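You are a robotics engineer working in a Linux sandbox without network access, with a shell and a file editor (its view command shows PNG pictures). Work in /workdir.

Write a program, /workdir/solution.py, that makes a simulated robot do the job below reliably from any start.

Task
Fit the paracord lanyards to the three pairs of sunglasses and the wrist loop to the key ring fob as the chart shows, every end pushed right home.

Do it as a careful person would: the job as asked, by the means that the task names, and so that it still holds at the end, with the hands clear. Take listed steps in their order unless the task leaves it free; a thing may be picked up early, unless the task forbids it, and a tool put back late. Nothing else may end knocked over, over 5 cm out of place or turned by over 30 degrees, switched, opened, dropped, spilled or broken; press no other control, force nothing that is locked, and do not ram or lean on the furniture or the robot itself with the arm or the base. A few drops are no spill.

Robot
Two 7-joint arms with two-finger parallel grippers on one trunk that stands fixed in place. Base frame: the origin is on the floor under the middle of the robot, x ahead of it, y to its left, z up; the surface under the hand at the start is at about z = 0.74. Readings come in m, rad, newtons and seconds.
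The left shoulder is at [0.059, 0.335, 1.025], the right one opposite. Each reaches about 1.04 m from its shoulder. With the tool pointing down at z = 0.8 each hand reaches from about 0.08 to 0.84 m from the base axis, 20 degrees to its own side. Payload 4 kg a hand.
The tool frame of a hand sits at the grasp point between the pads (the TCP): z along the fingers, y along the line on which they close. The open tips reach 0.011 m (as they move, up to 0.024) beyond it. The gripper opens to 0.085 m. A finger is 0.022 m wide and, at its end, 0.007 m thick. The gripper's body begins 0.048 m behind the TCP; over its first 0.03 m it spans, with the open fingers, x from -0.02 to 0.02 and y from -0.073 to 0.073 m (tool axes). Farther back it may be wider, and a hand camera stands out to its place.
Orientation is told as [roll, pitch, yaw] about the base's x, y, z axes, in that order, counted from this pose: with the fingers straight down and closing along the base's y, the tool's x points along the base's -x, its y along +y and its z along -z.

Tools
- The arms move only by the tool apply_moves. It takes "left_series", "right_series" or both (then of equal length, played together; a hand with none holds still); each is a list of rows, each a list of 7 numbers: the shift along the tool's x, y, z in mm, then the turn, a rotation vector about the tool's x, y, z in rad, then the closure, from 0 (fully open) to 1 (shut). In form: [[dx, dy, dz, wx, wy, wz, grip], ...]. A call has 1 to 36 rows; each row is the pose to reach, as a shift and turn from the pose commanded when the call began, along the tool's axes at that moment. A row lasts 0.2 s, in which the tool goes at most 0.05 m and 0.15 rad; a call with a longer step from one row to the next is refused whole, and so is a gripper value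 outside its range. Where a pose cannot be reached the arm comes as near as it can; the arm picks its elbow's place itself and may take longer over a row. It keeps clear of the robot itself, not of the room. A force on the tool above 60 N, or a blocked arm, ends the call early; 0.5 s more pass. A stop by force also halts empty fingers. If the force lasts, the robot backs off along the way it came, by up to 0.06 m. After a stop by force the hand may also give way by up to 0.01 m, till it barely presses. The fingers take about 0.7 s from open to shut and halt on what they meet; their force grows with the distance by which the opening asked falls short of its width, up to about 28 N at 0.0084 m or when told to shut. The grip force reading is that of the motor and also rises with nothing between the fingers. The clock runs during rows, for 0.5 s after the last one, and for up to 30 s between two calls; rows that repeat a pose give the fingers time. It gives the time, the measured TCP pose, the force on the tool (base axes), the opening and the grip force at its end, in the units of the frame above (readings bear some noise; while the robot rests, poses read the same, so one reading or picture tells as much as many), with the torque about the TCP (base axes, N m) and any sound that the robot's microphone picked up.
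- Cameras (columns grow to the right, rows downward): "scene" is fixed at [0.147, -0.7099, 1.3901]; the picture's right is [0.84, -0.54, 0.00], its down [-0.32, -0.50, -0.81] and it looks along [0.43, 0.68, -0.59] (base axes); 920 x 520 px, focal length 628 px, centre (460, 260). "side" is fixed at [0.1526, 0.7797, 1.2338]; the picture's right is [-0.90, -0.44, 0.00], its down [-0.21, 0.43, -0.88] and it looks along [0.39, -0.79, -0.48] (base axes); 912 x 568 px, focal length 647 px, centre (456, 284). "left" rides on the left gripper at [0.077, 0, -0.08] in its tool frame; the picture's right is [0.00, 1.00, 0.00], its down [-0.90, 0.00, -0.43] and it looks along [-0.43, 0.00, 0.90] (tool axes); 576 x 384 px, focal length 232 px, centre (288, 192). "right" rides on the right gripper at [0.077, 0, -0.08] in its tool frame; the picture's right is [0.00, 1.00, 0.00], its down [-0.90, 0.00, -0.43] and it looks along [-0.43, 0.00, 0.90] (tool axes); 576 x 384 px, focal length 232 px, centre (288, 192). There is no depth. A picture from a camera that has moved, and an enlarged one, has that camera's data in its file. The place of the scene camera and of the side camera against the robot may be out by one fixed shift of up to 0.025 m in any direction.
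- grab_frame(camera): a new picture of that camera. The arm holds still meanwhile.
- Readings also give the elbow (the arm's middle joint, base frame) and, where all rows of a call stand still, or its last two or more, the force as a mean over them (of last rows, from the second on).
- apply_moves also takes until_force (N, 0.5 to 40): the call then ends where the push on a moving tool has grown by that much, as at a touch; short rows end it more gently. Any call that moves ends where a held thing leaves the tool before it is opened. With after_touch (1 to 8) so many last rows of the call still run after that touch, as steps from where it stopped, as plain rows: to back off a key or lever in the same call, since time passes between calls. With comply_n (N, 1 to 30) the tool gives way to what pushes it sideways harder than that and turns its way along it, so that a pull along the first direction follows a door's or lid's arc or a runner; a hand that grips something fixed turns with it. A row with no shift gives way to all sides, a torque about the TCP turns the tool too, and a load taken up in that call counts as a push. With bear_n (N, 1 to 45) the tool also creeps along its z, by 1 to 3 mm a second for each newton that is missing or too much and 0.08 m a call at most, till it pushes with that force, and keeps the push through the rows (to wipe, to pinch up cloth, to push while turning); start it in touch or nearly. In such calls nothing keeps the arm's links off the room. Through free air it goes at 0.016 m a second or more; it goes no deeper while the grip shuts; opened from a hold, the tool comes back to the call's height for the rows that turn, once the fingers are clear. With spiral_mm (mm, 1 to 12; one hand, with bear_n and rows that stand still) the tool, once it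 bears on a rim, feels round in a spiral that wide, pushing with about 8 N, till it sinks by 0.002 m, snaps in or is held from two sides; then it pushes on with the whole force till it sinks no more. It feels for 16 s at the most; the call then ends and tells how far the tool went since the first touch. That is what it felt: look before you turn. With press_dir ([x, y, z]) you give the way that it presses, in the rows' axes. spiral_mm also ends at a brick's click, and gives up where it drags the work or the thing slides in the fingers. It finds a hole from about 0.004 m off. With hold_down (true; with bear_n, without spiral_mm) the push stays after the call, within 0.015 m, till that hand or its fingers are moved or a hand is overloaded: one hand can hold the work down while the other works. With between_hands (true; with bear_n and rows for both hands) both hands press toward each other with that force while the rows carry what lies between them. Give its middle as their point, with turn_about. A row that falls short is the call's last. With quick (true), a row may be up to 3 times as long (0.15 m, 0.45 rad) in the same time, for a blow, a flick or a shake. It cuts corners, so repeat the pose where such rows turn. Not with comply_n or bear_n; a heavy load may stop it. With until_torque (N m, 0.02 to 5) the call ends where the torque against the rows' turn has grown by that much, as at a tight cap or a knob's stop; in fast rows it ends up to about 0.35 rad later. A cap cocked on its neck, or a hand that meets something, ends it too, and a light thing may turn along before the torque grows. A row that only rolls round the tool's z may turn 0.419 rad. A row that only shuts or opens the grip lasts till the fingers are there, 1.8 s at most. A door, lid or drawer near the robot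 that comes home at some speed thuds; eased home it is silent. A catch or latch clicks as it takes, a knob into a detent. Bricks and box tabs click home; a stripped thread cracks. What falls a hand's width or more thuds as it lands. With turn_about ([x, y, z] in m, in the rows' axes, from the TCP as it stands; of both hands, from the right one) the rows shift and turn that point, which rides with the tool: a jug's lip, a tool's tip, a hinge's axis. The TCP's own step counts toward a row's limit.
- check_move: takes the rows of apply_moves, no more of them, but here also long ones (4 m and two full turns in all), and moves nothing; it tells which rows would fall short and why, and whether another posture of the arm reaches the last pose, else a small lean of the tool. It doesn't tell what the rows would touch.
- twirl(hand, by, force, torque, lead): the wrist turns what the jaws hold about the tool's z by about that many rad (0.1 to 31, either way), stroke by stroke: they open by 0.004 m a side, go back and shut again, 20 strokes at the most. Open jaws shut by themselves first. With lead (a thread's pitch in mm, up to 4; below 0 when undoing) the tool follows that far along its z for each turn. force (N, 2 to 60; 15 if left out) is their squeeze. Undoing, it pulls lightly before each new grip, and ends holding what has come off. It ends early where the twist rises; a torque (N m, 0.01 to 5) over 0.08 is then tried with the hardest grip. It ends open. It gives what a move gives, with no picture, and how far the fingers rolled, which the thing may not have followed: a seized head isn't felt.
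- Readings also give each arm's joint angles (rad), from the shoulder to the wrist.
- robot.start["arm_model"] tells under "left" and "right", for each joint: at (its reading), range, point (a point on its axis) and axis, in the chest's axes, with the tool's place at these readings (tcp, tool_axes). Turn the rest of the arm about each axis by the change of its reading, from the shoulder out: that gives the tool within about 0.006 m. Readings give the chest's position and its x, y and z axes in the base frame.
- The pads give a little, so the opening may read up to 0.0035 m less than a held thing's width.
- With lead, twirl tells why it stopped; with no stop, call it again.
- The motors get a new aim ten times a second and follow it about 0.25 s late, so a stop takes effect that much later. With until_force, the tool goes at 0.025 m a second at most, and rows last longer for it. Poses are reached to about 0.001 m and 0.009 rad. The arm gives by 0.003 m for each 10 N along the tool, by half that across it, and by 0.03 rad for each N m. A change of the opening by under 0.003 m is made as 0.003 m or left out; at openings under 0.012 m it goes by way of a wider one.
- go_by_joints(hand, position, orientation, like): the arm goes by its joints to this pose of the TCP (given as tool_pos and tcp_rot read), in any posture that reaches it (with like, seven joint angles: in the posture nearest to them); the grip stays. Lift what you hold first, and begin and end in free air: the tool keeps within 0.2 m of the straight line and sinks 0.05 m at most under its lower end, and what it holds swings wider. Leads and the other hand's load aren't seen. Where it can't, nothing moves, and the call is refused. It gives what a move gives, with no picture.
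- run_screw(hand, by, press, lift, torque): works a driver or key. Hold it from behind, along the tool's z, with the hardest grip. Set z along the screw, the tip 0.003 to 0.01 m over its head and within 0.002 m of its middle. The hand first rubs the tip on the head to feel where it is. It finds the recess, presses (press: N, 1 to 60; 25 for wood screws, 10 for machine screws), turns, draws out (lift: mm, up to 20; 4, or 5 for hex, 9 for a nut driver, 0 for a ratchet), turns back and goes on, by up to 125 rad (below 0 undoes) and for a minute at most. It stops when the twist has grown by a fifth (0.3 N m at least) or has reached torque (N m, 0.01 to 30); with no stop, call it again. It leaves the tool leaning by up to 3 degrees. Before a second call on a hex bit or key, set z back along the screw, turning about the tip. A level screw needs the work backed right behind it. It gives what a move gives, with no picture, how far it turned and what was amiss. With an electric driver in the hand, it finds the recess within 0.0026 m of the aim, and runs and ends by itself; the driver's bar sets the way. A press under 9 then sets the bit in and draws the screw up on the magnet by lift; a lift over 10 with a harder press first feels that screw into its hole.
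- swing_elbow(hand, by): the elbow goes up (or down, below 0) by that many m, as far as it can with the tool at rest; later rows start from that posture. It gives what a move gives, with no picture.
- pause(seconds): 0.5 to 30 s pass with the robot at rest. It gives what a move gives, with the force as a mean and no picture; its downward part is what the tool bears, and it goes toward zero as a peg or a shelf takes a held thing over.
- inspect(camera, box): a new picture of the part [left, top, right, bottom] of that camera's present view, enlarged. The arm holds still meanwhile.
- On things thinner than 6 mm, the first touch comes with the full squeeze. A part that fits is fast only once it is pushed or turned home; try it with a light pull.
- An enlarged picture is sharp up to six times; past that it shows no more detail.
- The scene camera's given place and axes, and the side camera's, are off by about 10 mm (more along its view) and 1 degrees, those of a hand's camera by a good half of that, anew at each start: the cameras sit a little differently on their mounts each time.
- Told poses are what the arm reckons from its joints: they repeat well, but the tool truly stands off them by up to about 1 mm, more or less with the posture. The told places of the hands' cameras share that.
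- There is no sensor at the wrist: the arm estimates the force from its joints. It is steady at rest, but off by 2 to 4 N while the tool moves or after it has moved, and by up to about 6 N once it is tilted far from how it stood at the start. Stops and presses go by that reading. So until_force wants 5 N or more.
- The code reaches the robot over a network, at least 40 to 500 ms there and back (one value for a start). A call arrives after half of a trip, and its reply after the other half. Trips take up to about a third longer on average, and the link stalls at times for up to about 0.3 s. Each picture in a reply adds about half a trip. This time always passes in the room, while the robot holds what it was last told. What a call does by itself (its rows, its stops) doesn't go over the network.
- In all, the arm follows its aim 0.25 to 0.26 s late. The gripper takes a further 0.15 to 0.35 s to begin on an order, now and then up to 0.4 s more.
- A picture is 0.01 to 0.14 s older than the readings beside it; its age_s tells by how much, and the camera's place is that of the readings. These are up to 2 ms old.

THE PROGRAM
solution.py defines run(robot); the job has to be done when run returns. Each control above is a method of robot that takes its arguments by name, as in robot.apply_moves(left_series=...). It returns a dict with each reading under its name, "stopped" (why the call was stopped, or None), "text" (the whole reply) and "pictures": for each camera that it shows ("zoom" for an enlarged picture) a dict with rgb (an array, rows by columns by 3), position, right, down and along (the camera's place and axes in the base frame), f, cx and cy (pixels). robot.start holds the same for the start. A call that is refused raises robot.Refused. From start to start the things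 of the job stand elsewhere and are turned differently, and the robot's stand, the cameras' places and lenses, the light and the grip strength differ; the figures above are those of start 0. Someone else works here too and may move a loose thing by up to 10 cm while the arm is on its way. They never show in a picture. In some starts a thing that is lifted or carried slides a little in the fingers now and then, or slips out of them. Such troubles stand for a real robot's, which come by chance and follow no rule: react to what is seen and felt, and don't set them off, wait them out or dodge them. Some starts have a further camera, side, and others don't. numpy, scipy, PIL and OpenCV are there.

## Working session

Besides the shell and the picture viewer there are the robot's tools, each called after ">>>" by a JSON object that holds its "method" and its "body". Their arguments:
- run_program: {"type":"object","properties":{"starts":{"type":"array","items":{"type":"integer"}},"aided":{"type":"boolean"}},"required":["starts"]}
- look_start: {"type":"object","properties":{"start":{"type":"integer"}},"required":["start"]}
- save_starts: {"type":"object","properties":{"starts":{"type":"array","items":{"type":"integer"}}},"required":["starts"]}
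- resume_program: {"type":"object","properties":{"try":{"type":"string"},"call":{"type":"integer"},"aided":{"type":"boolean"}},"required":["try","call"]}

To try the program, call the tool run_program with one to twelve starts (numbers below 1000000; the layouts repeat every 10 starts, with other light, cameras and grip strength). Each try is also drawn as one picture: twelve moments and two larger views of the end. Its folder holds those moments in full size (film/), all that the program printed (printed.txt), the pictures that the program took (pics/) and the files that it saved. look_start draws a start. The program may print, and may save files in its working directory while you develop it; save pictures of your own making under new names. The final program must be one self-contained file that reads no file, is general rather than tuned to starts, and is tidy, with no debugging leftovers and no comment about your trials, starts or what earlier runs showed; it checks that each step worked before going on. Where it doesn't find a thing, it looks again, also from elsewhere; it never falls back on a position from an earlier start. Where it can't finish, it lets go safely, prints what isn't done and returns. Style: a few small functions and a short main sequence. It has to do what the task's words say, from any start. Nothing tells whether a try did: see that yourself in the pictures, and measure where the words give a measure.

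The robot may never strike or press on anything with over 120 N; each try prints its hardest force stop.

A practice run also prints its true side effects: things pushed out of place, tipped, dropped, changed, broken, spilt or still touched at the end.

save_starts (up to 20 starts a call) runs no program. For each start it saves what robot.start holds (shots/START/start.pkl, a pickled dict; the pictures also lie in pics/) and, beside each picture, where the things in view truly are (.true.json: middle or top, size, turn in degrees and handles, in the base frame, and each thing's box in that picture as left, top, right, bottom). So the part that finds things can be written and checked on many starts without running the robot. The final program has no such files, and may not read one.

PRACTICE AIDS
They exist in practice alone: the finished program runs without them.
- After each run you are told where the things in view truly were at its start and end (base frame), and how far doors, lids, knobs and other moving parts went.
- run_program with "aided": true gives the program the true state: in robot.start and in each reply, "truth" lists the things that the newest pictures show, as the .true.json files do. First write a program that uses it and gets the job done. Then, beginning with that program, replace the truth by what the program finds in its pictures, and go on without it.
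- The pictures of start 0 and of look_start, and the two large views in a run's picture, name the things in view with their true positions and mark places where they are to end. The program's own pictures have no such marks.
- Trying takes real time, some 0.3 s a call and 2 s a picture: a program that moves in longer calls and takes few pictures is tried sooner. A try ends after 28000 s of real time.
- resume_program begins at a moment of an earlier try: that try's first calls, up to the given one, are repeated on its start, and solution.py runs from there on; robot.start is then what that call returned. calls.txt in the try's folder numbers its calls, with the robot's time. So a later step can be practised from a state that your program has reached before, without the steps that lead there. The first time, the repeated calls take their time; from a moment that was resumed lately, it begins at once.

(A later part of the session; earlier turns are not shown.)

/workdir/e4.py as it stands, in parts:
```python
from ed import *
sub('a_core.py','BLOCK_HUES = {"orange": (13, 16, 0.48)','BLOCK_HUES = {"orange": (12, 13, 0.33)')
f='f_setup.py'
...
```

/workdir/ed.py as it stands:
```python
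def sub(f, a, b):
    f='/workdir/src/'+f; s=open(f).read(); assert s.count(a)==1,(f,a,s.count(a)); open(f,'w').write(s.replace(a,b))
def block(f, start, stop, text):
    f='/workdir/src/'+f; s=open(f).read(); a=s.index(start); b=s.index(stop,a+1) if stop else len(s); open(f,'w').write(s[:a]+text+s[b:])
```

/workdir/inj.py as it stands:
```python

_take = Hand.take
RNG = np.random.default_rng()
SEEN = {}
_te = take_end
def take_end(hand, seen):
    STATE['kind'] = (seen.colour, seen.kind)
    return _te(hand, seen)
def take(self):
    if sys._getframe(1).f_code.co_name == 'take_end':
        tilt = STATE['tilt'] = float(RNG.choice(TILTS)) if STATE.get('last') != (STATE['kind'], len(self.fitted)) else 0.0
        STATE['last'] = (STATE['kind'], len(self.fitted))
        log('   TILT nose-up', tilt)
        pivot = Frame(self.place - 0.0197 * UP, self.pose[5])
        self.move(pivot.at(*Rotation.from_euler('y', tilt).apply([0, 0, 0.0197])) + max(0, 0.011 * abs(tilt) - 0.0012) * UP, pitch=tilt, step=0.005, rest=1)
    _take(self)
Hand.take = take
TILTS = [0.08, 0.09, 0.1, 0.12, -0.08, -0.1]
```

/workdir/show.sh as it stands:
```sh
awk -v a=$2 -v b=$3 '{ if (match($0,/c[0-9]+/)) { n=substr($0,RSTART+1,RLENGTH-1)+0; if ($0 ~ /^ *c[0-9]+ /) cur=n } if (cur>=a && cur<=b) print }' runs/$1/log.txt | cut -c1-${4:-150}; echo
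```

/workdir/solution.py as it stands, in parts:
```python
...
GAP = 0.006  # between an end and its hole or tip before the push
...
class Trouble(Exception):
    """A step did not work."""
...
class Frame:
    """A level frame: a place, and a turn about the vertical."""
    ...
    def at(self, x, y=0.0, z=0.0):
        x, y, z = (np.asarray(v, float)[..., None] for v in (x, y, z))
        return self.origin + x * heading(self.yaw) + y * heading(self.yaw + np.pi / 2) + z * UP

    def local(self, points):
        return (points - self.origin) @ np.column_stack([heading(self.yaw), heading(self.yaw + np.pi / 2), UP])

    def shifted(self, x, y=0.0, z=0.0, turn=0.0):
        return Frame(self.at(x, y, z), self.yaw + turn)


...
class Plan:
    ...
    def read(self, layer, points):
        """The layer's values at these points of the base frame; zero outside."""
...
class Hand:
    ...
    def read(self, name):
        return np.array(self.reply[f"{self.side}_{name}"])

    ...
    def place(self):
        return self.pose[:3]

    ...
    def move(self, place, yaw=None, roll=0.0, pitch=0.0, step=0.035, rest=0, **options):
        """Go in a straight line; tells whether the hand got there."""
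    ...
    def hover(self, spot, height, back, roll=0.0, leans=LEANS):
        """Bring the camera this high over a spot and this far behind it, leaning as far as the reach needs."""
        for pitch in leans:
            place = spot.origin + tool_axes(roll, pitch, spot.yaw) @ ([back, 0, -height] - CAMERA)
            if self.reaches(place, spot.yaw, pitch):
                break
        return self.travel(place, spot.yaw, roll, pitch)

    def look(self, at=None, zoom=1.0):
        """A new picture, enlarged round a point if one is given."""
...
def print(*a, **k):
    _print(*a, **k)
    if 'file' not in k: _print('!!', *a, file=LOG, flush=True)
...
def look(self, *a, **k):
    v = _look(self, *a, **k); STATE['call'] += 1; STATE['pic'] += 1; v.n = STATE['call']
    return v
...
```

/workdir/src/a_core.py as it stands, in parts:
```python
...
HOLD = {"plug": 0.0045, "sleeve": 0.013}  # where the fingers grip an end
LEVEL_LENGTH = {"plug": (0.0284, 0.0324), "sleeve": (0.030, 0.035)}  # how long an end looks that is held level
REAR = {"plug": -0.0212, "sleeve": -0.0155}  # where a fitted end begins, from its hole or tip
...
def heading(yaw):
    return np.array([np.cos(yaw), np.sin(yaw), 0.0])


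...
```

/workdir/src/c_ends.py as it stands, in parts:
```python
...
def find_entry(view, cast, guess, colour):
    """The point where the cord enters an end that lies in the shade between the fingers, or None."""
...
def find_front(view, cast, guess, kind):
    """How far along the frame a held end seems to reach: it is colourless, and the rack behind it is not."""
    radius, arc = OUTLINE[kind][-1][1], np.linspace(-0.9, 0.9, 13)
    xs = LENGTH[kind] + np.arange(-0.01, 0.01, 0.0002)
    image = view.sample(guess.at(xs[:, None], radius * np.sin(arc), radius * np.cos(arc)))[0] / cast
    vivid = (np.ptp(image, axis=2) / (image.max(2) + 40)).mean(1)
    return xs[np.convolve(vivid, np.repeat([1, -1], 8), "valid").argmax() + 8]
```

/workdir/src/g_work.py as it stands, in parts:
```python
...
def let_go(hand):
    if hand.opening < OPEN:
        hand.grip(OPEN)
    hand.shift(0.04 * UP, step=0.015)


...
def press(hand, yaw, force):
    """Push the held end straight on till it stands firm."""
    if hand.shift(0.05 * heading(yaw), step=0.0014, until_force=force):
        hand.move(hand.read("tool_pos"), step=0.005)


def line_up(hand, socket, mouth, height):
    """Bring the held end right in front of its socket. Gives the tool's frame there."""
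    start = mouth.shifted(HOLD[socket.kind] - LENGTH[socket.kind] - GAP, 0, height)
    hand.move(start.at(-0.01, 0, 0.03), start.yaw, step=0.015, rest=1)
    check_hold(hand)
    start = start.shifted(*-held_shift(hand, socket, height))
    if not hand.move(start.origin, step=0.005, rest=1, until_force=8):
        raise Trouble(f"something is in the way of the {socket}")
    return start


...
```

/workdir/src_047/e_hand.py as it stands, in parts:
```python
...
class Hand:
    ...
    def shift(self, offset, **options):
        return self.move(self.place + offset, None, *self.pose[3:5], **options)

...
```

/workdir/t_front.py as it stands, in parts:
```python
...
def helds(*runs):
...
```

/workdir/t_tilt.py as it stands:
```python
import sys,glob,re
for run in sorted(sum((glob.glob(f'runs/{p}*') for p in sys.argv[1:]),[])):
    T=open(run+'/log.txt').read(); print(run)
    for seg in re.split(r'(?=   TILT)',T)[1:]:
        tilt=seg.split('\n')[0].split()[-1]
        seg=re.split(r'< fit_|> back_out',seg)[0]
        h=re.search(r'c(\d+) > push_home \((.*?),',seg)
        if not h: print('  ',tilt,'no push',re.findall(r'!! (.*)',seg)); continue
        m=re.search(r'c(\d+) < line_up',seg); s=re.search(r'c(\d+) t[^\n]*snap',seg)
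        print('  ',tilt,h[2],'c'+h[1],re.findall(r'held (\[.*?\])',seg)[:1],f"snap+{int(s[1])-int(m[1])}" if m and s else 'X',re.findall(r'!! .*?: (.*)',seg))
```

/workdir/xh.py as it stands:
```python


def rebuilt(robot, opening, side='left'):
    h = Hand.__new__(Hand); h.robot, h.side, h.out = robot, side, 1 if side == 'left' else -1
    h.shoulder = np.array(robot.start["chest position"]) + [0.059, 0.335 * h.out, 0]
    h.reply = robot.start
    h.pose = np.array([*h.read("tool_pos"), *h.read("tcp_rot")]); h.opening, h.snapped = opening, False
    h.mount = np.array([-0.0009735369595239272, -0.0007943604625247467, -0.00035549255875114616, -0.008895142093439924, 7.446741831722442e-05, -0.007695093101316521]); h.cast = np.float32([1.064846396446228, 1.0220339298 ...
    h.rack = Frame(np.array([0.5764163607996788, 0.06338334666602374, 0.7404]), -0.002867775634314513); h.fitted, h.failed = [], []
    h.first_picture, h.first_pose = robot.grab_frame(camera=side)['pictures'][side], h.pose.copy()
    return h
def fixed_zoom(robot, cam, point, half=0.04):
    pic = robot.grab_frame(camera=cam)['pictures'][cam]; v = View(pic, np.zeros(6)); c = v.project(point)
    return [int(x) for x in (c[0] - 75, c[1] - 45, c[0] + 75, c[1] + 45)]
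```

View /workdir/v/m.png

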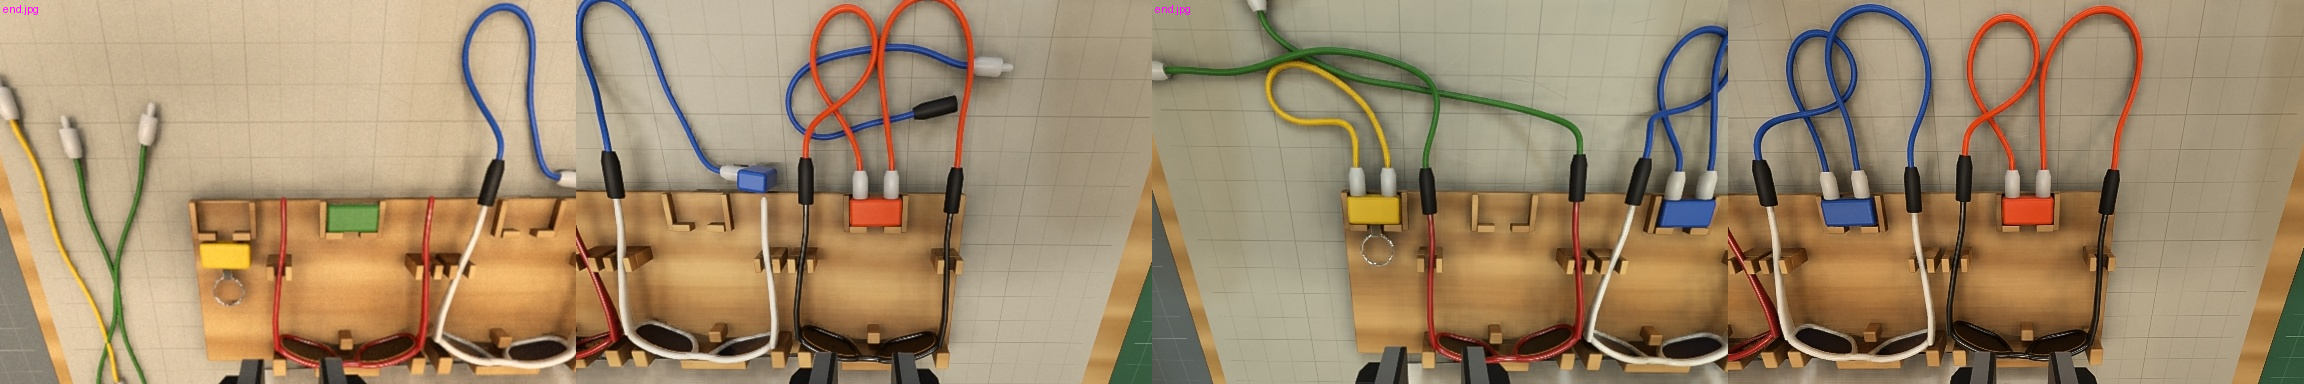

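```bash
cd /workdir && python3 - <<'EOF'
from ed import *
block('g_work.py','def rock','def push_home','''def find_hole(hand, start):
    """Try round the aim for as long as the pin meets the block's face. Gives the aim at which it went in."""
    for y, z in ((0, 0), (0, -1), (0, 1), (1, 0), (-1, 0), (0, -2), (0, 2)):
        aim = start.shifted(0, 0.0015 * y, 0.0015 * z)
        hand.move(aim.origin, step=0.005)
        hand.move(aim.at(GAP + 0.005), step=0.0015, rest=1)
        touching = aim.local(hand.read("tool_pos"))[0]
        # The hand rises a little, so that the plug's shoulder clears the cradle's lip.
        hand.move(aim.at(GAP + 0.011, 0, 0.0012), step=0.001, rest=2)
        if hand.snapped or aim.local(hand.read("tool_pos"))[0] > min(GAP + 0.004, touching + 0.0012):
            return aim
        hand.move(aim.origin, step=0.005)
    raise Trouble("the pin does not find its hole")


def push_plug(hand, socket, hole, height):
    """Press the plug in. The hand sags under the load, so it aims higher and higher till the plug lies level."""
    start = line_up(hand, socket, hole, height)
    push2(hand, start)

def push2(hand, start):
    aim = find_hole(hand, start)
    level = Frame(np.array([*aim.origin[:2], start.origin[2]]), start.yaw)
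    for rise in (0.002, 0.004, 0.006, 0.008, 0, -0.002, 0.002):
        hand.move(level.at(GAP + 0.018, 0, rise), step=0.001, rest=2)
        if hand.snapped:
            hand.move(hand.read("tool_pos"), step=0.005)
            return
    hand.move(level.at(-GAP), step=0.001)


''')
EOF
cat > x.py <<'EOF'

def run(robot):
    side = 'left' if abs(robot.start['left_width'] - 0.012) < 0.002 else 'right'
    h = rebuilt(robot, 0.0, side); h.pose[3:5] = 0
    start = Frame(h.place.copy(), h.pose[5])
    hole = h.rack = start.shifted(GAP + 0.0255, 0, -0.040)
    push2(h, start)
    print(''.join(l[:110] + '\n' for l in open('log.txt').read().split('\n')[-6:]))
    let_go(h)
    h.hover(hole, 0.17, 0.05); cv2.imwrite('m.jpg', h.look(hole.origin, 3).rgb[..., ::-1])
EOF
./build.sh; cat xh.py x.py >> solution.py; grep -n "< line_up" runs/054_start208/log.txt | sed -n 11,20p
```

```text
1230 solution.py
152:c324 < line_up F[ -31.4 -136.4   40.1]0
187:c396 < line_up F[-33.3 -92.9  60.3]-0
199:c414 < line_up F[ -32.8 -136.7   39.8]0
215:c450 < line_up F[ -32.9 -162.3   39.1]0
241:c508 < line_up F[ -30.6 -161.1   40. ]0
255:c529 < line_up F[ -37.5 -200.    59.6]0
269:c560 < line_up F[ -33.4 -242.3   39.9]0
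283:c581 < line_up F[ -33.7 -267.7   40.1]0
```

>>> {"method": "resume_program", "body": {"try": "054_start206", "call": 129}}

```text
start 206: the program ran to its end; ended at 269 s after 12 calls; force stops 0; side effects: none; picture: runs/055_start206/film.png
truly, at the start (base frame, m): orange lanyard cord middle [0.736, 0.337, 0.743]; orange cord sleeve middle [0.887, 0.332, 0.746], turned -91.0 degrees; orange cord plug middle [0.587, 0.337, 0.746], turned -91.0 degrees; orange lanyard cord middle [0.665, 0.403, 0.743]; orange cord plug middle [0.516, 0.402, 0.746], turned -90.0 degrees; orange cord sleeve middle [0.816, 0.403, 0.746], turned -90.0 degrees; blue lanyard cord middle [0.612, 0.378, 0.743]; blue cord sleeve middle [0.762, 0.365, 0.746], turned -96.0 degrees; blue cord plug middle [0.464, 0.395, 0.746], turned -96.0 degrees; blue lanyard cord middle [0.67, 0.311, 0.743]; blue cord plug middle [0.521, 0.315, 0.746], turned -92.0 degrees; blue cord sleeve middle [0.82, 0.304, 0.746], turned -92.0 degrees; green lanyard cord middle [0.657, -0.299, 0.743]; green cord sleeve middle [0.797, -0.352, 0.746], turned -111.0 degrees; green cord plug middle [0.518, -0.245, 0.746], turned -111.0 degrees; green lanyard cord middle [0.676, -0.301, 0.743]
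truly, at the end (base frame, m): orange lanyard cord middle [0.736, 0.337, 0.743]; orange cord sleeve middle [0.887, 0.332, 0.746], turned -91.0 degrees; orange cord plug middle [0.587, 0.337, 0.746], turned -91.0 degrees; orange lanyard cord middle [0.665, 0.403, 0.743]; orange cord plug middle [0.516, 0.402, 0.746], turned -89.0 degrees; orange cord sleeve middle [0.815, 0.403, 0.746], turned -90.0 degrees; blue lanyard cord middle [0.494, 0.123, 0.747]; blue cord sleeve middle [0.504, 0.25, 0.746], turned -31.0 degrees; blue cord plug middle [0.571, 0.075, 0.76], turned 92.0 degrees; blue lanyard cord middle [0.508, 0.038, 0.751]; blue cord plug middle [0.571, 0.05, 0.76], turned 91.0 degrees; blue cord sleeve middle [0.57, 0.002, 0.779], turned -58.0 degrees; green lanyard cord middle [0.657, -0.299, 0.743]; green cord sleeve middle [0.797, -0.352, 0.746], turned -111.0 degrees; green cord plug middle [0.518, -0.245, 0.746], turned -111.0 degrees; green lanyard cord middle [0.676, -0.301, 0.743]
   c2 t254 move l [-23.   -0.6  38.8] err [2.5 0.6 1.2] yaw0.00 w12.0 F [-2.8 -0.4  0.1] 
   c3 t257 move l [-20.9  -0.8  38.7] err [6.4 0.8 2.5] yaw0.00 w12.0 F [-7.5  0.2 -0.4] 
   c4 t260 move l [-19.   -1.   38.2] err [11.5  1.   3.8] yaw0.00 w12.0 F [-15.1   1.    1.4] 
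   c5 t262 move l [-15.2  -1.6  40.8] err [7.7 1.6 3.2] yaw0.00 w12.0 F [-11.5   0.2  -0.4]  heard: snap
```

>>> {"method": "resume_program", "body": {"try": "054_start202", "call": 407}}

```text
start 202: the program ran to its end; ended at 713 s after 19 calls; force stops 0; side effects: none; picture: runs/056_start202/film.png
truly, at the start (base frame, m): orange lanyard cord middle [0.556, 0.392, 0.743]; orange cord sleeve middle [0.707, 0.383, 0.746], turned -92.0 degrees; orange cord plug middle [0.407, 0.395, 0.746], turned -92.0 degrees; orange lanyard cord middle [0.633, 0.244, 0.743]; orange cord plug middle [0.484, 0.246, 0.746], turned -91.0 degrees; orange cord sleeve middle [0.784, 0.241, 0.746], turned -91.0 degrees; blue lanyard cord middle [0.555, 0.335, 0.743]; blue cord sleeve middle [0.704, 0.313, 0.746], turned -99.0 degrees; blue cord plug middle [0.408, 0.359, 0.746], turned -99.0 degrees; blue lanyard cord middle [0.623, 0.275, 0.743]; blue cord plug middle [0.474, 0.274, 0.746], turned -90.0 degrees; blue cord sleeve middle [0.773, 0.275, 0.746], turned -90.0 degrees; green lanyard cord middle [0.599, -0.287, 0.743]; green cord sleeve middle [0.75, -0.294, 0.746], turned -93.0 degrees; green cord plug middle [0.45, -0.279, 0.746], turned -93.0 degrees; green lanyard cord middle [0.541, -0.315, 0.743]
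truly, at the end (base frame, m): orange lanyard cord middle [0.448, 0.207, 0.751]; orange cord sleeve middle [0.52, 0.223, 0.779], turned 179.0 degrees; orange cord plug middle [0.521, 0.173, 0.76], turned 90.0 degrees; orange lanyard cord middle [0.452, 0.137, 0.751]; orange cord plug middle [0.521, 0.148, 0.76], turned 90.0 degrees; orange cord sleeve middle [0.51, 0.112, 0.78], turned 101.0 degrees; blue lanyard cord middle [0.446, 0.05, 0.752]; blue cord sleeve middle [0.518, 0.072, 0.78], turned -12.0 degrees; blue cord plug middle [0.52, 0.025, 0.76], turned 91.0 degrees; blue lanyard cord middle [0.456, -0.007, 0.75]; blue cord plug middle [0.521, 0.0, 0.76], turned 91.0 degrees; blue cord sleeve middle [0.512, -0.04, 0.78], turned -90.0 degrees; green lanyard cord middle [0.455, -0.094, 0.751]; green cord sleeve middle [0.52, -0.073, 0.779], turned 67.0 degrees; green cord plug middle [0.521, -0.121, 0.76], turned 88.0 degrees; green lanyard cord middle [0.447, -0.221, 0.745]
   c8 t700 move r [-19.8   0.8  37.9] err [12.3 -0.8  4.1] yaw-0.00 w12.0 F [-19.3  -1.6   0.3] 
   c9 t701 move r [-19.5   0.5  38.8] err [12.  -0.5  5.2] yaw-0.00 w12.0 F [-18.1  -1.1  -1.8] 
   c10 t703 move r [-19.4   0.8  40.1] err [11.9 -0.8  5.9] yaw-0.00 w12.0 F [-17.5  -0.8  -2.7] 
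   c11 t704 move r [-19.    0.5  43.2] err [11.5 -0.5  4.8] yaw-0.00 w12.0 F [-16.2  -0.6  -0.7] 
   c12 t707 move r [-15.    0.7  39.2] err [ 7.5 -0.7  0.8] yaw-0.00 w12.0 F [-12.2  -0.2   4.3]  heard: snap
```

>>> {"method": "resume_program", "body": {"try": "054_start208", "call": 324}}

```text
start 208: the program ran to its end; ended at 573 s after 19 calls; force stops 0; side effects: none; picture: runs/057_start208/film.png
truly, at the start (base frame, m): orange lanyard cord middle [0.692, 0.412, 0.748]; orange cord sleeve middle [0.794, 0.306, 0.749], turned 22.0 degrees; orange cord plug middle [0.566, 0.485, 0.746], turned -100.0 degrees; orange lanyard cord middle [0.773, 0.461, 0.743]; orange cord plug middle [0.627, 0.449, 0.746], turned -85.0 degrees; orange cord sleeve middle [0.918, 0.482, 0.746], turned -84.0 degrees; blue lanyard cord middle [0.645, 0.422, 0.743]; blue cord sleeve middle [0.795, 0.412, 0.746], turned -94.0 degrees; blue cord plug middle [0.497, 0.434, 0.746], turned -94.0 degrees; blue lanyard cord middle [0.73, 0.376, 0.743]; blue cord plug middle [0.581, 0.377, 0.746], turned -91.0 degrees; blue cord sleeve middle [0.881, 0.374, 0.746], turned -91.0 degrees; green lanyard cord middle [0.678, -0.19, 0.743]; green cord sleeve middle [0.829, -0.196, 0.746], turned -92.0 degrees; green cord plug middle [0.53, -0.183, 0.746], turned -92.0 degrees; green lanyard cord middle [0.708, -0.266, 0.744]
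truly, at the end (base frame, m): orange lanyard cord middle [0.549, 0.238, 0.751]; orange cord sleeve middle [0.609, 0.212, 0.78], turned 61.0 degrees; orange cord plug middle [0.621, 0.249, 0.76], turned 90.0 degrees; orange lanyard cord middle [0.549, 0.307, 0.751]; orange cord plug middle [0.621, 0.274, 0.76], turned 90.0 degrees; orange cord sleeve middle [0.621, 0.324, 0.779], turned 169.0 degrees; blue lanyard cord middle [0.546, 0.149, 0.752]; blue cord sleeve middle [0.617, 0.17, 0.78], turned 60.0 degrees; blue cord plug middle [0.621, 0.125, 0.76], turned 91.0 degrees; blue lanyard cord middle [0.554, 0.09, 0.751]; blue cord plug middle [0.621, 0.1, 0.76], turned 92.0 degrees; blue cord sleeve middle [0.613, 0.059, 0.78], turned -92.0 degrees; green lanyard cord middle [0.549, -0.023, 0.745]; green cord sleeve middle [0.554, -0.134, 0.746], turned -155.0 degrees; green cord plug middle [0.621, -0.023, 0.76], turned 89.0 degrees; green lanyard cord middle [0.708, -0.266, 0.744]
   c8 t560 move r [-18.8   0.6  37.5] err [11.3 -0.6  4.5] yaw0.01 w12.0 F [-17.9  -2.6  -1.8] 
   c9 t562 move r [-18.7   0.7  37.9] err [11.2 -0.7  6.1] yaw0.01 w12.0 F [-17.5  -2.2  -3.1] 
   c10 t563 move r [-18.9   0.6  39.3] err [11.4 -0.6  6.7] yaw0.01 w12.0 F [-16.9  -1.9  -4.7] 
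   c11 t565 move r [-18.5   0.9  41.6] err [11.  -0.9  6.4] yaw0.01 w12.0 F [-17.3  -2.7  -4.3] 
   c12 t568 move r [-14.7   0.8  39.4] err [ 7.2 -0.8  0.6] yaw0.01 w12.0 F [-11.8  -2.6   2.2]  heard: snap
```

```bash
cd /workdir && python3 - <<'EOF'
from ed import *
sub('g_work.py','''    push2(hand, start)

def push2(hand, start):
    aim = find_hole(hand, start)
    level = Frame(np.array([*aim.origin[:2], start.origin[2]]), start.yaw)
''','''    level = start.shifted(0, start.local(find_hole(hand, start).origin)[1])
''')
EOF
sed -n '/^def find_hole/,/^def push_home/p' src/g_work.py; grep -n "press(" src/*.py; ./build.sh; cat inj.py >> solution.py; echo 'LEVEL_LENGTH = {"plug": (0.02, 0.04), "sleeve": (0.02, 0.04)}' >> solution.py
```

```text
def find_hole(hand, start):
    """Try round the aim for as long as the pin meets the block's face. Gives the aim at which it went in."""
    for y, z in ((0, 0), (0, -1), (0, 1), (1, 0), (-1, 0), (0, -2), (0, 2)):
        aim = start.shifted(0, 0.0015 * y, 0.0015 * z)
        hand.move(aim.origin, step=0.005)
        hand.move(aim.at(GAP + 0.005), step=0.0015, rest=1)
        touching = aim.local(hand.read("tool_pos"))[0]
        # The hand rises a little, so that the plug's shoulder clears the cradle's lip.
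        hand.move(aim.at(GAP + 0.011, 0, 0.0012), step=0.001, rest=2)
        if hand.snapped or aim.local(hand.read("tool_pos"))[0] > min(GAP + 0.004, touching + 0.0012):
            return aim
        hand.move(aim.origin, step=0.005)
    raise Trouble("the pin does not find its hole")


def push_plug(hand, socket, hole, height):
    """Press the plug in. The hand sags under the load, so it aims higher and higher till the plug lies level."""
    start = line_up(hand, socket, hole, height)
    level = start.shifted(0, start.local(find_hole(hand, start).origin)[1])
    for rise in (0.002, 0.004, 0.006, 0.008, 0, -0.002, 0.002):
        hand.move(level.at(GAP + 0.018, 0, rise), step=0.001, rest=2)
        if hand.snapped:
            hand.move(hand.read("tool_pos"), step=0.005)
            return
    hand.move(level.at(-GAP), step=0.001)


def push_home(hand, socket, mouth, height):
src/e_hand.py:131:        with suppress(Trouble, self.robot.Refused):
src/g_work.py:233:    with suppress(Trouble):
src/g_work.py:293:def press(hand, yaw, force):
src/g_work.py:314:        press(hand, start.yaw, 22)
src/g_work.py:373:            with suppress(Trouble):
src/g_work.py:482:        with suppress(Trouble):
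src/g_work.py:485:        with suppress(Trouble):
src/g_work.py:499:        with suppress(Trouble):
1226 solution.py
```

>>> {"method": "run_program", "body": {"starts": [202,206,208,209]}}

```text
start 202: the program ran to its end; ended at 790 s after 482 calls; force stops 0; side effects: none; picture: runs/058_start202/film.png
truly, at the start (base frame, m): orange lanyard cord middle [0.556, 0.392, 0.743]; orange cord sleeve middle [0.707, 0.383, 0.746], turned -92.0 degrees; orange cord plug middle [0.407, 0.395, 0.746], turned -92.0 degrees; orange lanyard cord middle [0.633, 0.244, 0.743]; orange cord plug middle [0.484, 0.246, 0.746], turned -91.0 degrees; orange cord sleeve middle [0.784, 0.241, 0.746], turned -91.0 degrees; blue lanyard cord middle [0.555, 0.335, 0.743]; blue cord sleeve middle [0.704, 0.313, 0.746], turned -99.0 degrees; blue cord plug middle [0.408, 0.359, 0.746], turned -99.0 degrees; blue lanyard cord middle [0.623, 0.275, 0.743]; blue cord plug middle [0.474, 0.274, 0.746], turned -90.0 degrees; blue cord sleeve middle [0.773, 0.275, 0.746], turned -90.0 degrees; green lanyard cord middle [0.599, -0.287, 0.743]; green cord sleeve middle [0.75, -0.294, 0.746], turned -93.0 degrees; green cord plug middle [0.45, -0.279, 0.746], turned -93.0 degrees; green lanyard cord middle [0.541, -0.315, 0.743]
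truly, at the end (base frame, m): orange lanyard cord middle [0.446, 0.201, 0.752]; orange cord sleeve middle [0.518, 0.22, 0.779], turned -127.0 degrees; orange cord plug middle [0.52, 0.173, 0.76], turned 91.0 degrees; orange lanyard cord middle [0.453, 0.137, 0.75]; orange cord plug middle [0.521, 0.148, 0.76], turned 92.0 degrees; orange cord sleeve middle [0.512, 0.108, 0.78], turned 135.0 degrees; blue lanyard cord middle [0.446, 0.052, 0.752]; blue cord sleeve middle [0.518, 0.071, 0.779], turned -123.0 degrees; blue cord plug middle [0.521, 0.025, 0.76], turned 90.0 degrees; blue lanyard cord middle [0.453, -0.01, 0.751]; blue cord plug middle [0.521, 0.0, 0.76], turned 90.0 degrees; blue cord sleeve middle [0.513, -0.041, 0.78], turned 103.0 degrees; green lanyard cord middle [0.451, -0.099, 0.751]; green cord sleeve middle [0.512, -0.082, 0.779], turned 17.0 degrees; green cord plug middle [0.521, -0.122, 0.76], turned 89.0 degrees; green lanyard cord middle [0.447, -0.178, 0.752]
All ends are home.

start 206: the program ran to its end; ended at 1025 s after 531 calls; force stops 0; side effects: none; picture: runs/058_start206/film.png
truly, at the start (base frame, m): orange lanyard cord middle [0.736, 0.337, 0.743]; orange cord sleeve middle [0.887, 0.332, 0.746], turned -91.0 degrees; orange cord plug middle [0.587, 0.337, 0.746], turned -91.0 degrees; orange lanyard cord middle [0.665, 0.403, 0.743]; orange cord plug middle [0.516, 0.402, 0.746], turned -90.0 degrees; orange cord sleeve middle [0.816, 0.403, 0.746], turned -90.0 degrees; blue lanyard cord middle [0.612, 0.378, 0.743]; blue cord sleeve middle [0.762, 0.365, 0.746], turned -96.0 degrees; blue cord plug middle [0.464, 0.395, 0.746], turned -96.0 degrees; blue lanyard cord middle [0.67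, 0.311, 0.743]; blue cord plug middle [0.521, 0.315, 0.746], turned -92.0 degrees; blue cord sleeve middle [0.82, 0.304, 0.746], turned -92.0 degrees; green lanyard cord middle [0.657, -0.299, 0.743]; green cord sleeve middle [0.797, -0.352, 0.746], turned -111.0 degrees; green cord plug middle [0.518, -0.245, 0.746], turned -111.0 degrees; green lanyard cord middle [0.676, -0.301, 0.743]
truly, at the end (base frame, m): orange lanyard cord middle [0.504, 0.188, 0.751]; orange cord sleeve middle [0.562, 0.159, 0.779], turned -169.0 degrees; orange cord plug middle [0.571, 0.198, 0.76], turned 91.0 degrees; orange lanyard cord middle [0.498, 0.236, 0.753]; orange cord plug middle [0.571, 0.223, 0.76], turned 91.0 degrees; orange cord sleeve middle [0.569, 0.27, 0.779], turned -127.0 degrees; blue lanyard cord middle [0.495, 0.102, 0.752]; blue cord sleeve middle [0.568, 0.121, 0.779], turned -177.0 degrees; blue cord plug middle [0.571, 0.075, 0.76], turned 91.0 degrees; blue lanyard cord middle [0.504, 0.039, 0.751]; blue cord plug middle [0.571, 0.05, 0.76], turned 92.0 degrees; blue cord sleeve middle [0.563, 0.009, 0.779], turned 159.0 degrees; green lanyard cord middle [0.496, -0.042, 0.751]; green cord sleeve middle [0.565, -0.029, 0.779], turned 60.0 degrees; green cord plug middle [0.571, -0.071, 0.759], turned 91.0 degrees; green lanyard cord middle [0.495, -0.117, 0.752]
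right hand: the left green plug has slid in the fingers
All ends are home.

start 208: the program ran to its end; ended at 2193 s after 1362 calls; force stops 0; side effects: joiner green tipped; picture: runs/058_start208/film.png
truly, at the start (base frame, m): orange lanyard cord middle [0.692, 0.412, 0.748]; orange cord sleeve middle [0.794, 0.306, 0.749], turned 22.0 degrees; orange cord plug middle [0.566, 0.485, 0.746], turned -100.0 degrees; orange lanyard cord middle [0.773, 0.461, 0.743]; orange cord plug middle [0.627, 0.449, 0.746], turned -85.0 degrees; orange cord sleeve middle [0.918, 0.482, 0.746], turned -84.0 degrees; blue lanyard cord middle [0.645, 0.422, 0.743]; blue cord sleeve middle [0.795, 0.412, 0.746], turned -94.0 degrees; blue cord plug middle [0.497, 0.434, 0.746], turned -94.0 degrees; blue lanyard cord middle [0.73, 0.376, 0.743]; blue cord plug middle [0.581, 0.377, 0.746], turned -91.0 degrees; blue cord sleeve middle [0.881, 0.374, 0.746], turned -91.0 degrees; green lanyard cord middle [0.678, -0.19, 0.743]; green cord sleeve middle [0.829, -0.196, 0.746], turned -92.0 degrees; green cord plug middle [0.53, -0.183, 0.746], turned -92.0 degrees; green lanyard cord middle [0.708, -0.266, 0.744]
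truly, at the end (base frame, m): orange lanyard cord middle [0.545, 0.222, 0.751]; orange cord sleeve middle [0.611, 0.209, 0.779], turned -167.0 degrees; orange cord plug middle [0.621, 0.248, 0.76], turned 91.0 degrees; orange lanyard cord middle [0.547, 0.297, 0.751]; orange cord plug middle [0.621, 0.273, 0.76], turned 91.0 degrees; orange cord sleeve middle [0.619, 0.321, 0.779], turned -121.0 degrees; blue lanyard cord middle [0.546, 0.148, 0.751]; blue cord sleeve middle [0.617, 0.17, 0.779], turned 95.0 degrees; blue cord plug middle [0.62, 0.125, 0.76], turned 91.0 degrees; blue lanyard cord middle [0.549, 0.059, 0.752]; blue cord plug middle [0.621, 0.1, 0.76], turned 92.0 degrees; blue cord sleeve middle [0.613, 0.058, 0.78], turned 95.0 degrees; green lanyard cord middle [0.597, -0.115, 0.751]; green cord sleeve middle [0.602, 0.007, 0.78], turned -76.0 degrees; green cord plug middle [0.607, -0.261, 0.747], turned 169.0 degrees; green lanyard cord middle [0.586, -0.181, 0.745]
left hand: the right blue plug did not snap home
left hand: the right orange plug did not snap home
right hand: the right green plug did not snap home
right hand: the green block does not go into its cradle
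right hand: the green block does not go into its cradle
right hand: the green block does not go into its cradle
right hand: the green block does not go into its cradle
right hand: the green block does not go into its cradle
right hand: the green block does not go into its cradle
right hand: the green block does not go into its cradle
right hand: something is in the way at the yellow plug
Not fitted: right green plug, right green sleeve

start 209: the program ran to its end; ended at 1026 s after 593 calls; force stops 0; side effects: none; picture: runs/058_start209/film.png
truly, at the start (base frame, m): orange lanyard cord middle [0.603, 0.33, 0.743]; orange cord sleeve middle [0.753, 0.319, 0.746], turned -93.0 degrees; orange cord plug middle [0.454, 0.336, 0.746], turned -93.0 degrees; orange lanyard cord middle [0.624, 0.291, 0.743]; orange cord plug middle [0.475, 0.305, 0.746], turned -96.0 degrees; orange cord sleeve middle [0.773, 0.274, 0.746], turned -96.0 degrees; blue lanyard cord middle [0.667, 0.238, 0.744]; blue cord sleeve middle [0.807, 0.213, 0.746], turned -95.0 degrees; blue cord plug middle [0.531, 0.246, 0.746], turned -89.0 degrees; blue lanyard cord middle [0.61, 0.224, 0.743]; blue cord plug middle [0.462, 0.214, 0.746], turned -87.0 degrees; blue cord sleeve middle [0.759, 0.232, 0.746], turned -85.0 degrees; green lanyard cord middle [0.61, -0.382, 0.747]; green cord sleeve middle [0.697, -0.375, 0.746], turned -82.0 degrees; green cord plug middle [0.505, -0.363, 0.746], turned -94.0 degrees; green lanyard cord middle [0.543, -0.359, 0.743]
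truly, at the end (base frame, m): orange lanyard cord middle [0.449, 0.156, 0.751]; orange cord sleeve middle [0.52, 0.174, 0.78], turned 64.0 degrees; orange cord plug middle [0.521, 0.123, 0.76], turned 91.0 degrees; orange lanyard cord middle [0.45, 0.087, 0.751]; orange cord plug middle [0.521, 0.098, 0.76], turned 91.0 degrees; orange cord sleeve middle [0.509, 0.062, 0.78], turned 91.0 degrees; blue lanyard cord middle [0.448, 0.008, 0.751]; blue cord sleeve middle [0.519, 0.023, 0.779], turned 83.0 degrees; blue cord plug middle [0.52, -0.025, 0.76], turned 91.0 degrees; blue lanyard cord middle [0.451, -0.061, 0.751]; blue cord plug middle [0.521, -0.05, 0.76], turned 93.0 degrees; blue cord sleeve middle [0.512, -0.089, 0.78], turned 93.0 degrees; green lanyard cord middle [0.446, -0.221, 0.752]; green cord sleeve middle [0.518, -0.243, 0.779], turned 64.0 degrees; green cord plug middle [0.522, -0.198, 0.76], turned 90.0 degrees; green lanyard cord middle [0.462, -0.167, 0.751]
right hand: the right green plug did not snap home
All ends are home.
```

```bash
cd /workdir && python3 t_tilt.py 058 | grep -v "sleeve.*snap+1 "
```

```text
runs/058_start202
   -0.08 right blue plug c55 ['[ 0.  -0.5]'] snap+4 []
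   -0.08 left blue plug c110 ['[ 1.8 -0.4]'] snap+4 []
   0.1 right orange plug c165 ['[ 0.2 -0.5]'] snap+4 []
   -0.1 left orange plug c220 ['[ 0.2 -0.5]'] snap+12 []
   0.09 left green plug c309 ['[0.7 0.5]'] snap+4 []
   -0.08 right green plug c368 ['[1.9 0.1]'] snap+12 []
   0.09 left yellow plug c431 ['[0.9 0.4]'] snap+12 []
   0.1 right yellow plug c461 ['[-1.5 -0.1]'] snap+4 []
runs/058_start206
   -0.1 right blue plug c55 ['[ 1.7 -0.3]'] snap+12 []
   0.12 left blue plug c118 ['[ 2.7 -0.6]'] snap+8 []
   -0.08 right orange plug c177 ['[ 3.1 -0.3]'] snap+12 []
   -0.1 left orange plug c240 ['[ 1.1 -0.3]'] snap+12 []
   0.12 left green plug c340 [] X ['the left green plug has slid in the fingers']
   0.12 left green plug c396 ['[-0.1  1.3]'] snap+4 []
   -0.1 right green plug c433 ['[-0.5  1.1]'] snap+4 []
   -0.08 left yellow plug c488 ['[0.4 1.3]'] snap+4 []
   0.1 right yellow plug c510 ['[0.2 1.2]'] snap+4 []
runs/058_start208
   0.12 right blue plug c55 ['[ 2.2 -0.9]'] X ['the right blue plug did not snap home']
   0.1 right blue plug c126 ['[ 1.8 -1.7]'] snap+4 []
   0.08 left blue plug c163 ['[ 1.3 -1.7]'] snap+4 []
   0.09 right orange plug c218 ['[ 1.4 -1.2]'] X ['the right orange plug did not snap home']
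   0.12 right orange plug c285 ['[ 0.1 -1.3]'] snap+8 []
   -0.1 left orange plug c326 ['[ 1.2 -1.2]'] snap+4 []
   0.09 left green plug c407 ['[1.3 0.9]'] snap+8 []
   0.12 right green plug c466 ['[1.9 1. ]'] X ['the right green plug did not snap home']
   0.09 left yellow plug c1311 ['[0.7 1. ]'] snap+4 []
   -0.1 right yellow plug c1333 ['[1.4 0.8]'] snap+12 []
runs/058_start209
   0.12 right blue plug c55 ['[-1.4 -0.6]'] snap+8 []
   0.08 left blue plug c114 ['[-0.1 -0.6]'] snap+8 []
   -0.08 left blue sleeve c140 ['[ 0.1 -0.2]'] snap+33 []
   -0.1 right orange plug c205 ['[ 0.7 -0.5]'] snap+15 []
   -0.08 left orange plug c271 ['[-1.2 -0.6]'] snap+12 []
   -0.1 left orange sleeve c301 ['[ 1.  -0.5]'] snap+18 []
   0.09 left green plug c388 ['[ 0.7 -0.2]'] snap+4 []
   0.12 right green plug c443 ['[1.5 0.6]'] X ['the right green plug did not snap home']
   0.0 right green plug c495 ['[-0.1  0.4]'] snap+4 []
   0.08 left yellow plug c550 ['[0.5 0.1]'] snap+4 []
   0.1 right yellow plug c572 ['[ 0.1 -0. ]'] snap+4 []
```

```bash
cd /workdir && ./show.sh 058_start208 55 90 120| tail -22; ./show.sh 058_start208 218 250 120 | tail -16;  ./show.sh 058_start208 466 500 120 | tail -18; ./show.sh 058_start209 443 475 120 | tail -18; python3 - <<'EOF'
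import sys; sys.argv=['x']
from t_front import *
for name,v,cast,rear,colour,kind,tilt,first in helds('058'):
    if kind!='plug' or tilt<=0: continue
    e=find_entry(v,cast,rear,colour); x,y=rear.local(e)[:2]
    print(name,tilt,round((find_front(v,cast,rear.shifted(0,y),kind)-x)*1000,1),end=' | ')
EOF
```

```text
c55 > push_home (right blue plug, F[ -0.  -11.7  20.3]0, 19.7)
   held [ 2.2 -0.9] h19.7
   c58 t98 move l [-32.9 -11.5  39.8] err [-0.8  0.7  0.2] yaw-0.00 w12.0 F [-2.   0.4 -2. ] 
c58 < line_up F[-33.8 -10.8  40. ]0
   c60 t101 move l [-26.  -11.4  38.8] err [3.3 0.6 1.2] yaw-0.00 w12.0 F [-7.6  1.1  0.1] 
   c61 t104 move l [-23.1 -11.7  38.1] err [6.4 0.9 3.1] yaw-0.00 w12.0 F [-13.    0.7   0. ] 
   c62 t106 move l [-15.5 -12.7  41.8] err [5.8 1.9 0.2] yaw-0.00 w12.0 F [-12.5   0.1   1.4] 
   c63 t108 move l [-14.6 -12.6  43.9] err [4.9 1.8 0.1] yaw-0.00 w12.0 F [-12.6   0.7   3. ] 
   c64 t109 move l [-11.2 -12.5  48.4] err [ 1.5  1.7 -2.4] yaw-0.00 w12.0 F [-7.5 -0.5  3.9] 
   c66 t114 move l [-11.8 -12.3  41.9] err [ 2.1  1.5 -1.9] yaw-0.00 w12.0 F [-8.9 -0.5  3.3] 
   c67 t115 move l [-12.5 -12.5  39.2] err [ 2.8  1.6 -1.2] yaw-0.00 w12.0 F [-8.4 -0.8  2.8] 
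   c68 t117 move l [-11.8 -12.2  40.6] err [2.1 1.4 1.4] yaw-0.00 w12.0 F [-7.7 -1.1  0.5] 
!! left hand: the right blue plug did not snap home
c69 > back_out ()
   c74 t135 move l [-35.3 264.2  30.2] err [-0.8  0.5 -4.5] yaw3.12 w12.0 F [-1.2 -0.5  2.5]  stopped in row 7 (left han
c80 > fit_first_end ((right blue sleeve, right blue plug))
survey [82, 84, 87] op[-41 366]163/1.00c0.00 bp[-32 268]-171/1.00c0.00 op[ 16 338]-174/1.00c0.22X bp[-115  319]176/1.00c
c90 < see_tip F[ -8.1 -55.9  40. ]0
c90 < see_socket F[ -8.1 -55.9  40. ]0
c90 < landing_spot F[-75.   64.1   0. ]90

   c221 t373 move l [-33.9 136.6  40.2] err [0.5 0.1 0.3] yaw-0.00 w12.0 F [-0.1 -0.7 -0.4] 
c221 < line_up F[-33.4 136.6  40.5]0
   c223 t377 move l [-26.1 136.2  39.8] err [3.7 0.4 0.7] yaw-0.00 w12.0 F [-5.8  1.5 -0.7] 
   c224 t379 move l [-23.3 136.7  39.4] err [ 6.9 -0.1  2.3] yaw-0.00 w12.0 F [-11.    0.7  -1. ] 
   c225 t382 move l [-15.8 136.8  41. ] err [ 6.4 -0.2  1.5] yaw-0.00 w12.0 F [-11.1   1.    0.2] 
   c226 t383 move l [-15.  136.5  43.7] err [5.6 0.1 0.8] yaw-0.00 w12.0 F [-11.8   2.2   2.5] 
   c227 t385 move l [-13.5 136.5  47.2] err [ 4.1  0.1 -0.7] yaw-0.00 w12.0 F [-9.6  1.3  2.3] 
   c229 t389 move l [-13.7 136.4  40.9] err [ 4.3  0.2 -0.4] yaw-0.00 w12.0 F [-10.1   1.8   3.5] 
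   c230 t391 move l [-14.3 136.5  38. ] err [4.9 0.1 0.5] yaw-0.00 w12.0 F [-10.    1.    1.5] 
   c231 t393 move l [-12.8 136.2  42.5] err [3.4 0.4 0. ] yaw-0.00 w12.0 F [-7.7  1.1  2.3] 
!! left hand: the right orange plug did not snap home
c232 > back_out ()
   c237 t411 move l [-47.2 368.1  32. ] err [-0.1 -0.1 -6.4] yaw2.83 w12.0 F [-1.7  0.7  2.3]  stopped in row 7 (left ha
c243 > fit_first_end ((right orange sleeve, right orange plug))
survey [245, 247, 250] op[-47 363]149/1.00c0.00 os[-60 276]82/0.95c0.00 op[ 15 337]-169/0.81c0.08X

   c469 t791 move r [ -32.9 -161.7   39.4] err [0.3 0.5 0.6] yaw0.00 w12.0 F [ 0.2 -0.8  0.3] 
c469 < line_up F[ -32.6 -161.2   40. ]0
   c471 t794 move r [ -24.6 -161.2   38.9] err [3.  0.  1.1] yaw0.00 w12.0 F [-5.3 -1.2  0.9] 
   c472 t796 move r [ -23.6 -160.5   37.6] err [ 8.  -0.7  3.6] yaw0.00 w12.0 F [-12.2  -2.7   1.3] 
   c476 t804 move r [ -21.8 -160.9   35.2] err [ 6.2 -0.3  4.5] yaw0.00 w12.0 F [-10.9  -2.   -1.6] 
   c477 t806 move r [ -20.4 -161.    35.8] err [11.8 -0.2  6.2] yaw0.00 w12.0 F [-19.2  -2.7  -2.4] 
   c478 t808 move r [ -20.  -160.6   36.6] err [11.4 -0.6  7.4] yaw0.00 w12.0 F [-18.6  -2.2  -3.6] 
   c479 t809 move r [ -20.  -160.5   38.1] err [11.4 -0.7  7.9] yaw0.00 w12.0 F [-18.9  -1.6  -4.2] 
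   c480 t811 move r [ -19.8 -160.3   41.5] err [11.2 -0.9  6.5] yaw0.00 w12.0 F [-16.4  -0.8  -3.6] 
   c481 t814 move r [ -19.1 -160.    37.2] err [10.5 -1.2  2.8] yaw0.00 w12.0 F [-17.1  -2.4   1.5] 
   c482 t815 move r [ -18.9 -160.2   36. ] err [10.3 -1.   2. ] yaw0.00 w12.0 F [-17.4  -2.6   2.3] 
   c483 t817 move r [ -18.9 -160.1   36.5] err [10.3 -1.1  5.5] yaw0.00 w12.0 F [-16.3  -2.1  -1.4] 
!! right hand: the right green plug did not snap home
c484 > back_out ()
   c489 t835 move r [ -49.6 -376.8   25.2] err [0.  0.1 0.5] yaw-3.19 w12.0 F [1.5 1.2 1.5] 
c496 > fit_first_end ((right green plug, right green sleeve))
survey [498, 500, 503] yp[   6 -421]-146/1.00c0.00 gp[ -43 -375]-176/1.00c0.00 gs[ -66 -317]-88/0.97c0.00

c443 > push_home (right green plug, F[  -3.  -160.    20.3]0, 19.9)
   held [1.5 0.6] h19.9
   c446 t775 move r [ -35.8 -160.4   40.2] err [-0.1 -0.1  0. ] yaw0.00 w12.3 F [ 0.5 -1.8 -0.2] 
c446 < line_up F[ -35.9 -160.6   40.2]0
   c449 t781 move r [ -25.6 -160.1   40.1] err [ 6.7 -0.4  1.3] yaw0.00 w12.3 F [-12.2  -0.7   0.3] 
   c450 t784 move r [ -24.8 -160.4   38.7] err [12.9 -0.1  3.5] yaw0.00 w12.0 F [-19.4  -0.3   0.1] 
   c451 t785 move r [ -16.3 -159.6   44.6] err [ 4.4 -0.9 -0.4] yaw0.00 w12.0 F [-5.2 -0.4  0.7] 
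   c452 t787 move r [ -15.7 -159.7   46.3] err [ 3.8 -0.8 -0.1] yaw0.00 w12.0 F [-6.8 -1.5  1.8] 
   c453 t788 move r [ -14.4 -159.7   48.7] err [ 2.5 -0.8 -0.5] yaw0.00 w12.0 F [-4.5 -1.3  2.2] 
   c454 t791 move r [ -16.6 -159.8   40.5] err [ 4.7 -0.7 -0.3] yaw0.00 w12.0 F [-8.5 -1.   3.1] 
   c455 t793 move r [ -16.6 -159.8   38.3] err [ 4.7 -0.7 -0.1] yaw0.00 w12.0 F [-8.9 -1.   3.1] 
   c456 t795 move r [ -15.7 -159.5   41.8] err [ 3.8 -1.   0.4] yaw0.00 w12.0 F [-6.6 -1.9  0.5] 
!! right hand: the right green plug did not snap home
c457 > back_out ()
   c462 t813 move r [ -20.6 -329.6   26.7] err [-0.3 -0.5 -1. ] yaw-3.57 w12.0 F [ 0.5 -0.8  3.9] 
c469 > fit_first_end ((right green plug, right green sleeve))
survey [471, 473, 476] yp[  12 -377]-155/1.00c0.00 gp[ -15 -337]146/1.00c0.00 gs[ -73 -314]-85/0.95c0.00

202:167 0.1 32.6 | 202:311 0.09 32.3 | 202:433 0.09 32.7 | 202:463 0.1 32.7 | 206:120 0.12 33.1 | 206:342 0.12 33.7 | 206:398 0.12 33.8 | 206:512 0.1 32.8 | 208:57 0.12 33.2 | 208:128 0.1 32.6 | 208:165 0.08 32.1 | 208:220 0.09 33.3 | 208:287 0.12 33.3 | 208:409 0.09 33.6 | 208:468 0.12 34.7 | 208:1313 0.09 33.1 | 209:57 0.12 33.0 | 209:116 0.08 32.5 | 209:390 0.09 32.1 | 209:445 0.12 33.1 | 209:552 0.08 32.3 | 209:574 0.1 32.3 | 
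```

```bash
cd /workdir && python3 - <<'EOF'
from ed import *
sub('a_core.py','(0.0284, 0.0324)','(0.0285, 0.0321)')
block('g_work.py','def press(','def line_up','')
sub('g_work.py','''        press(hand, start.yaw, 22)
''','''        if hand.shift(0.05 * heading(start.yaw), step=0.0014, until_force=22):
            hand.move(hand.read("tool_pos"), step=0.005)
''')
EOF
sed -n '/^def line_up/,/^def find_hole/p' src/g_work.py; ./build.sh; cp -r src src_059
```

```text
def line_up(hand, socket, mouth, height):
    """Bring the held end right in front of its socket. Gives the tool's frame there."""
    start = mouth.shifted(HOLD[socket.kind] - LENGTH[socket.kind] - GAP, 0, height)
    hand.move(start.at(-0.01, 0, 0.03), start.yaw, step=0.015, rest=1)
    check_hold(hand)
    start = start.shifted(*-held_shift(hand, socket, height))
    if not hand.move(start.origin, step=0.005, rest=1, until_force=8):
        raise Trouble(f"something is in the way of the {socket}")
    return start


def push_sleeve(hand, socket, tip, height):
    """Push the sleeve on. A miss swings the sunglasses, so the tip is found anew before a try higher or lower."""
    for rise in (0.0004, 0.0016, -0.0008, 0.0004, 0.0028, -0.002):
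        start = line_up(hand, socket, tip.shifted(0, 0, rise), height)
        if hand.shift(0.05 * heading(start.yaw), step=0.0014, until_force=22):
            hand.move(hand.read("tool_pos"), step=0.005)
        if hand.snapped:
            return
        hand.move(start.at(-0.005), step=0.005)
        tip = see_tip(hand, socket, aside=0.035)


def find_hole(hand, start):
1221 solution.py
```

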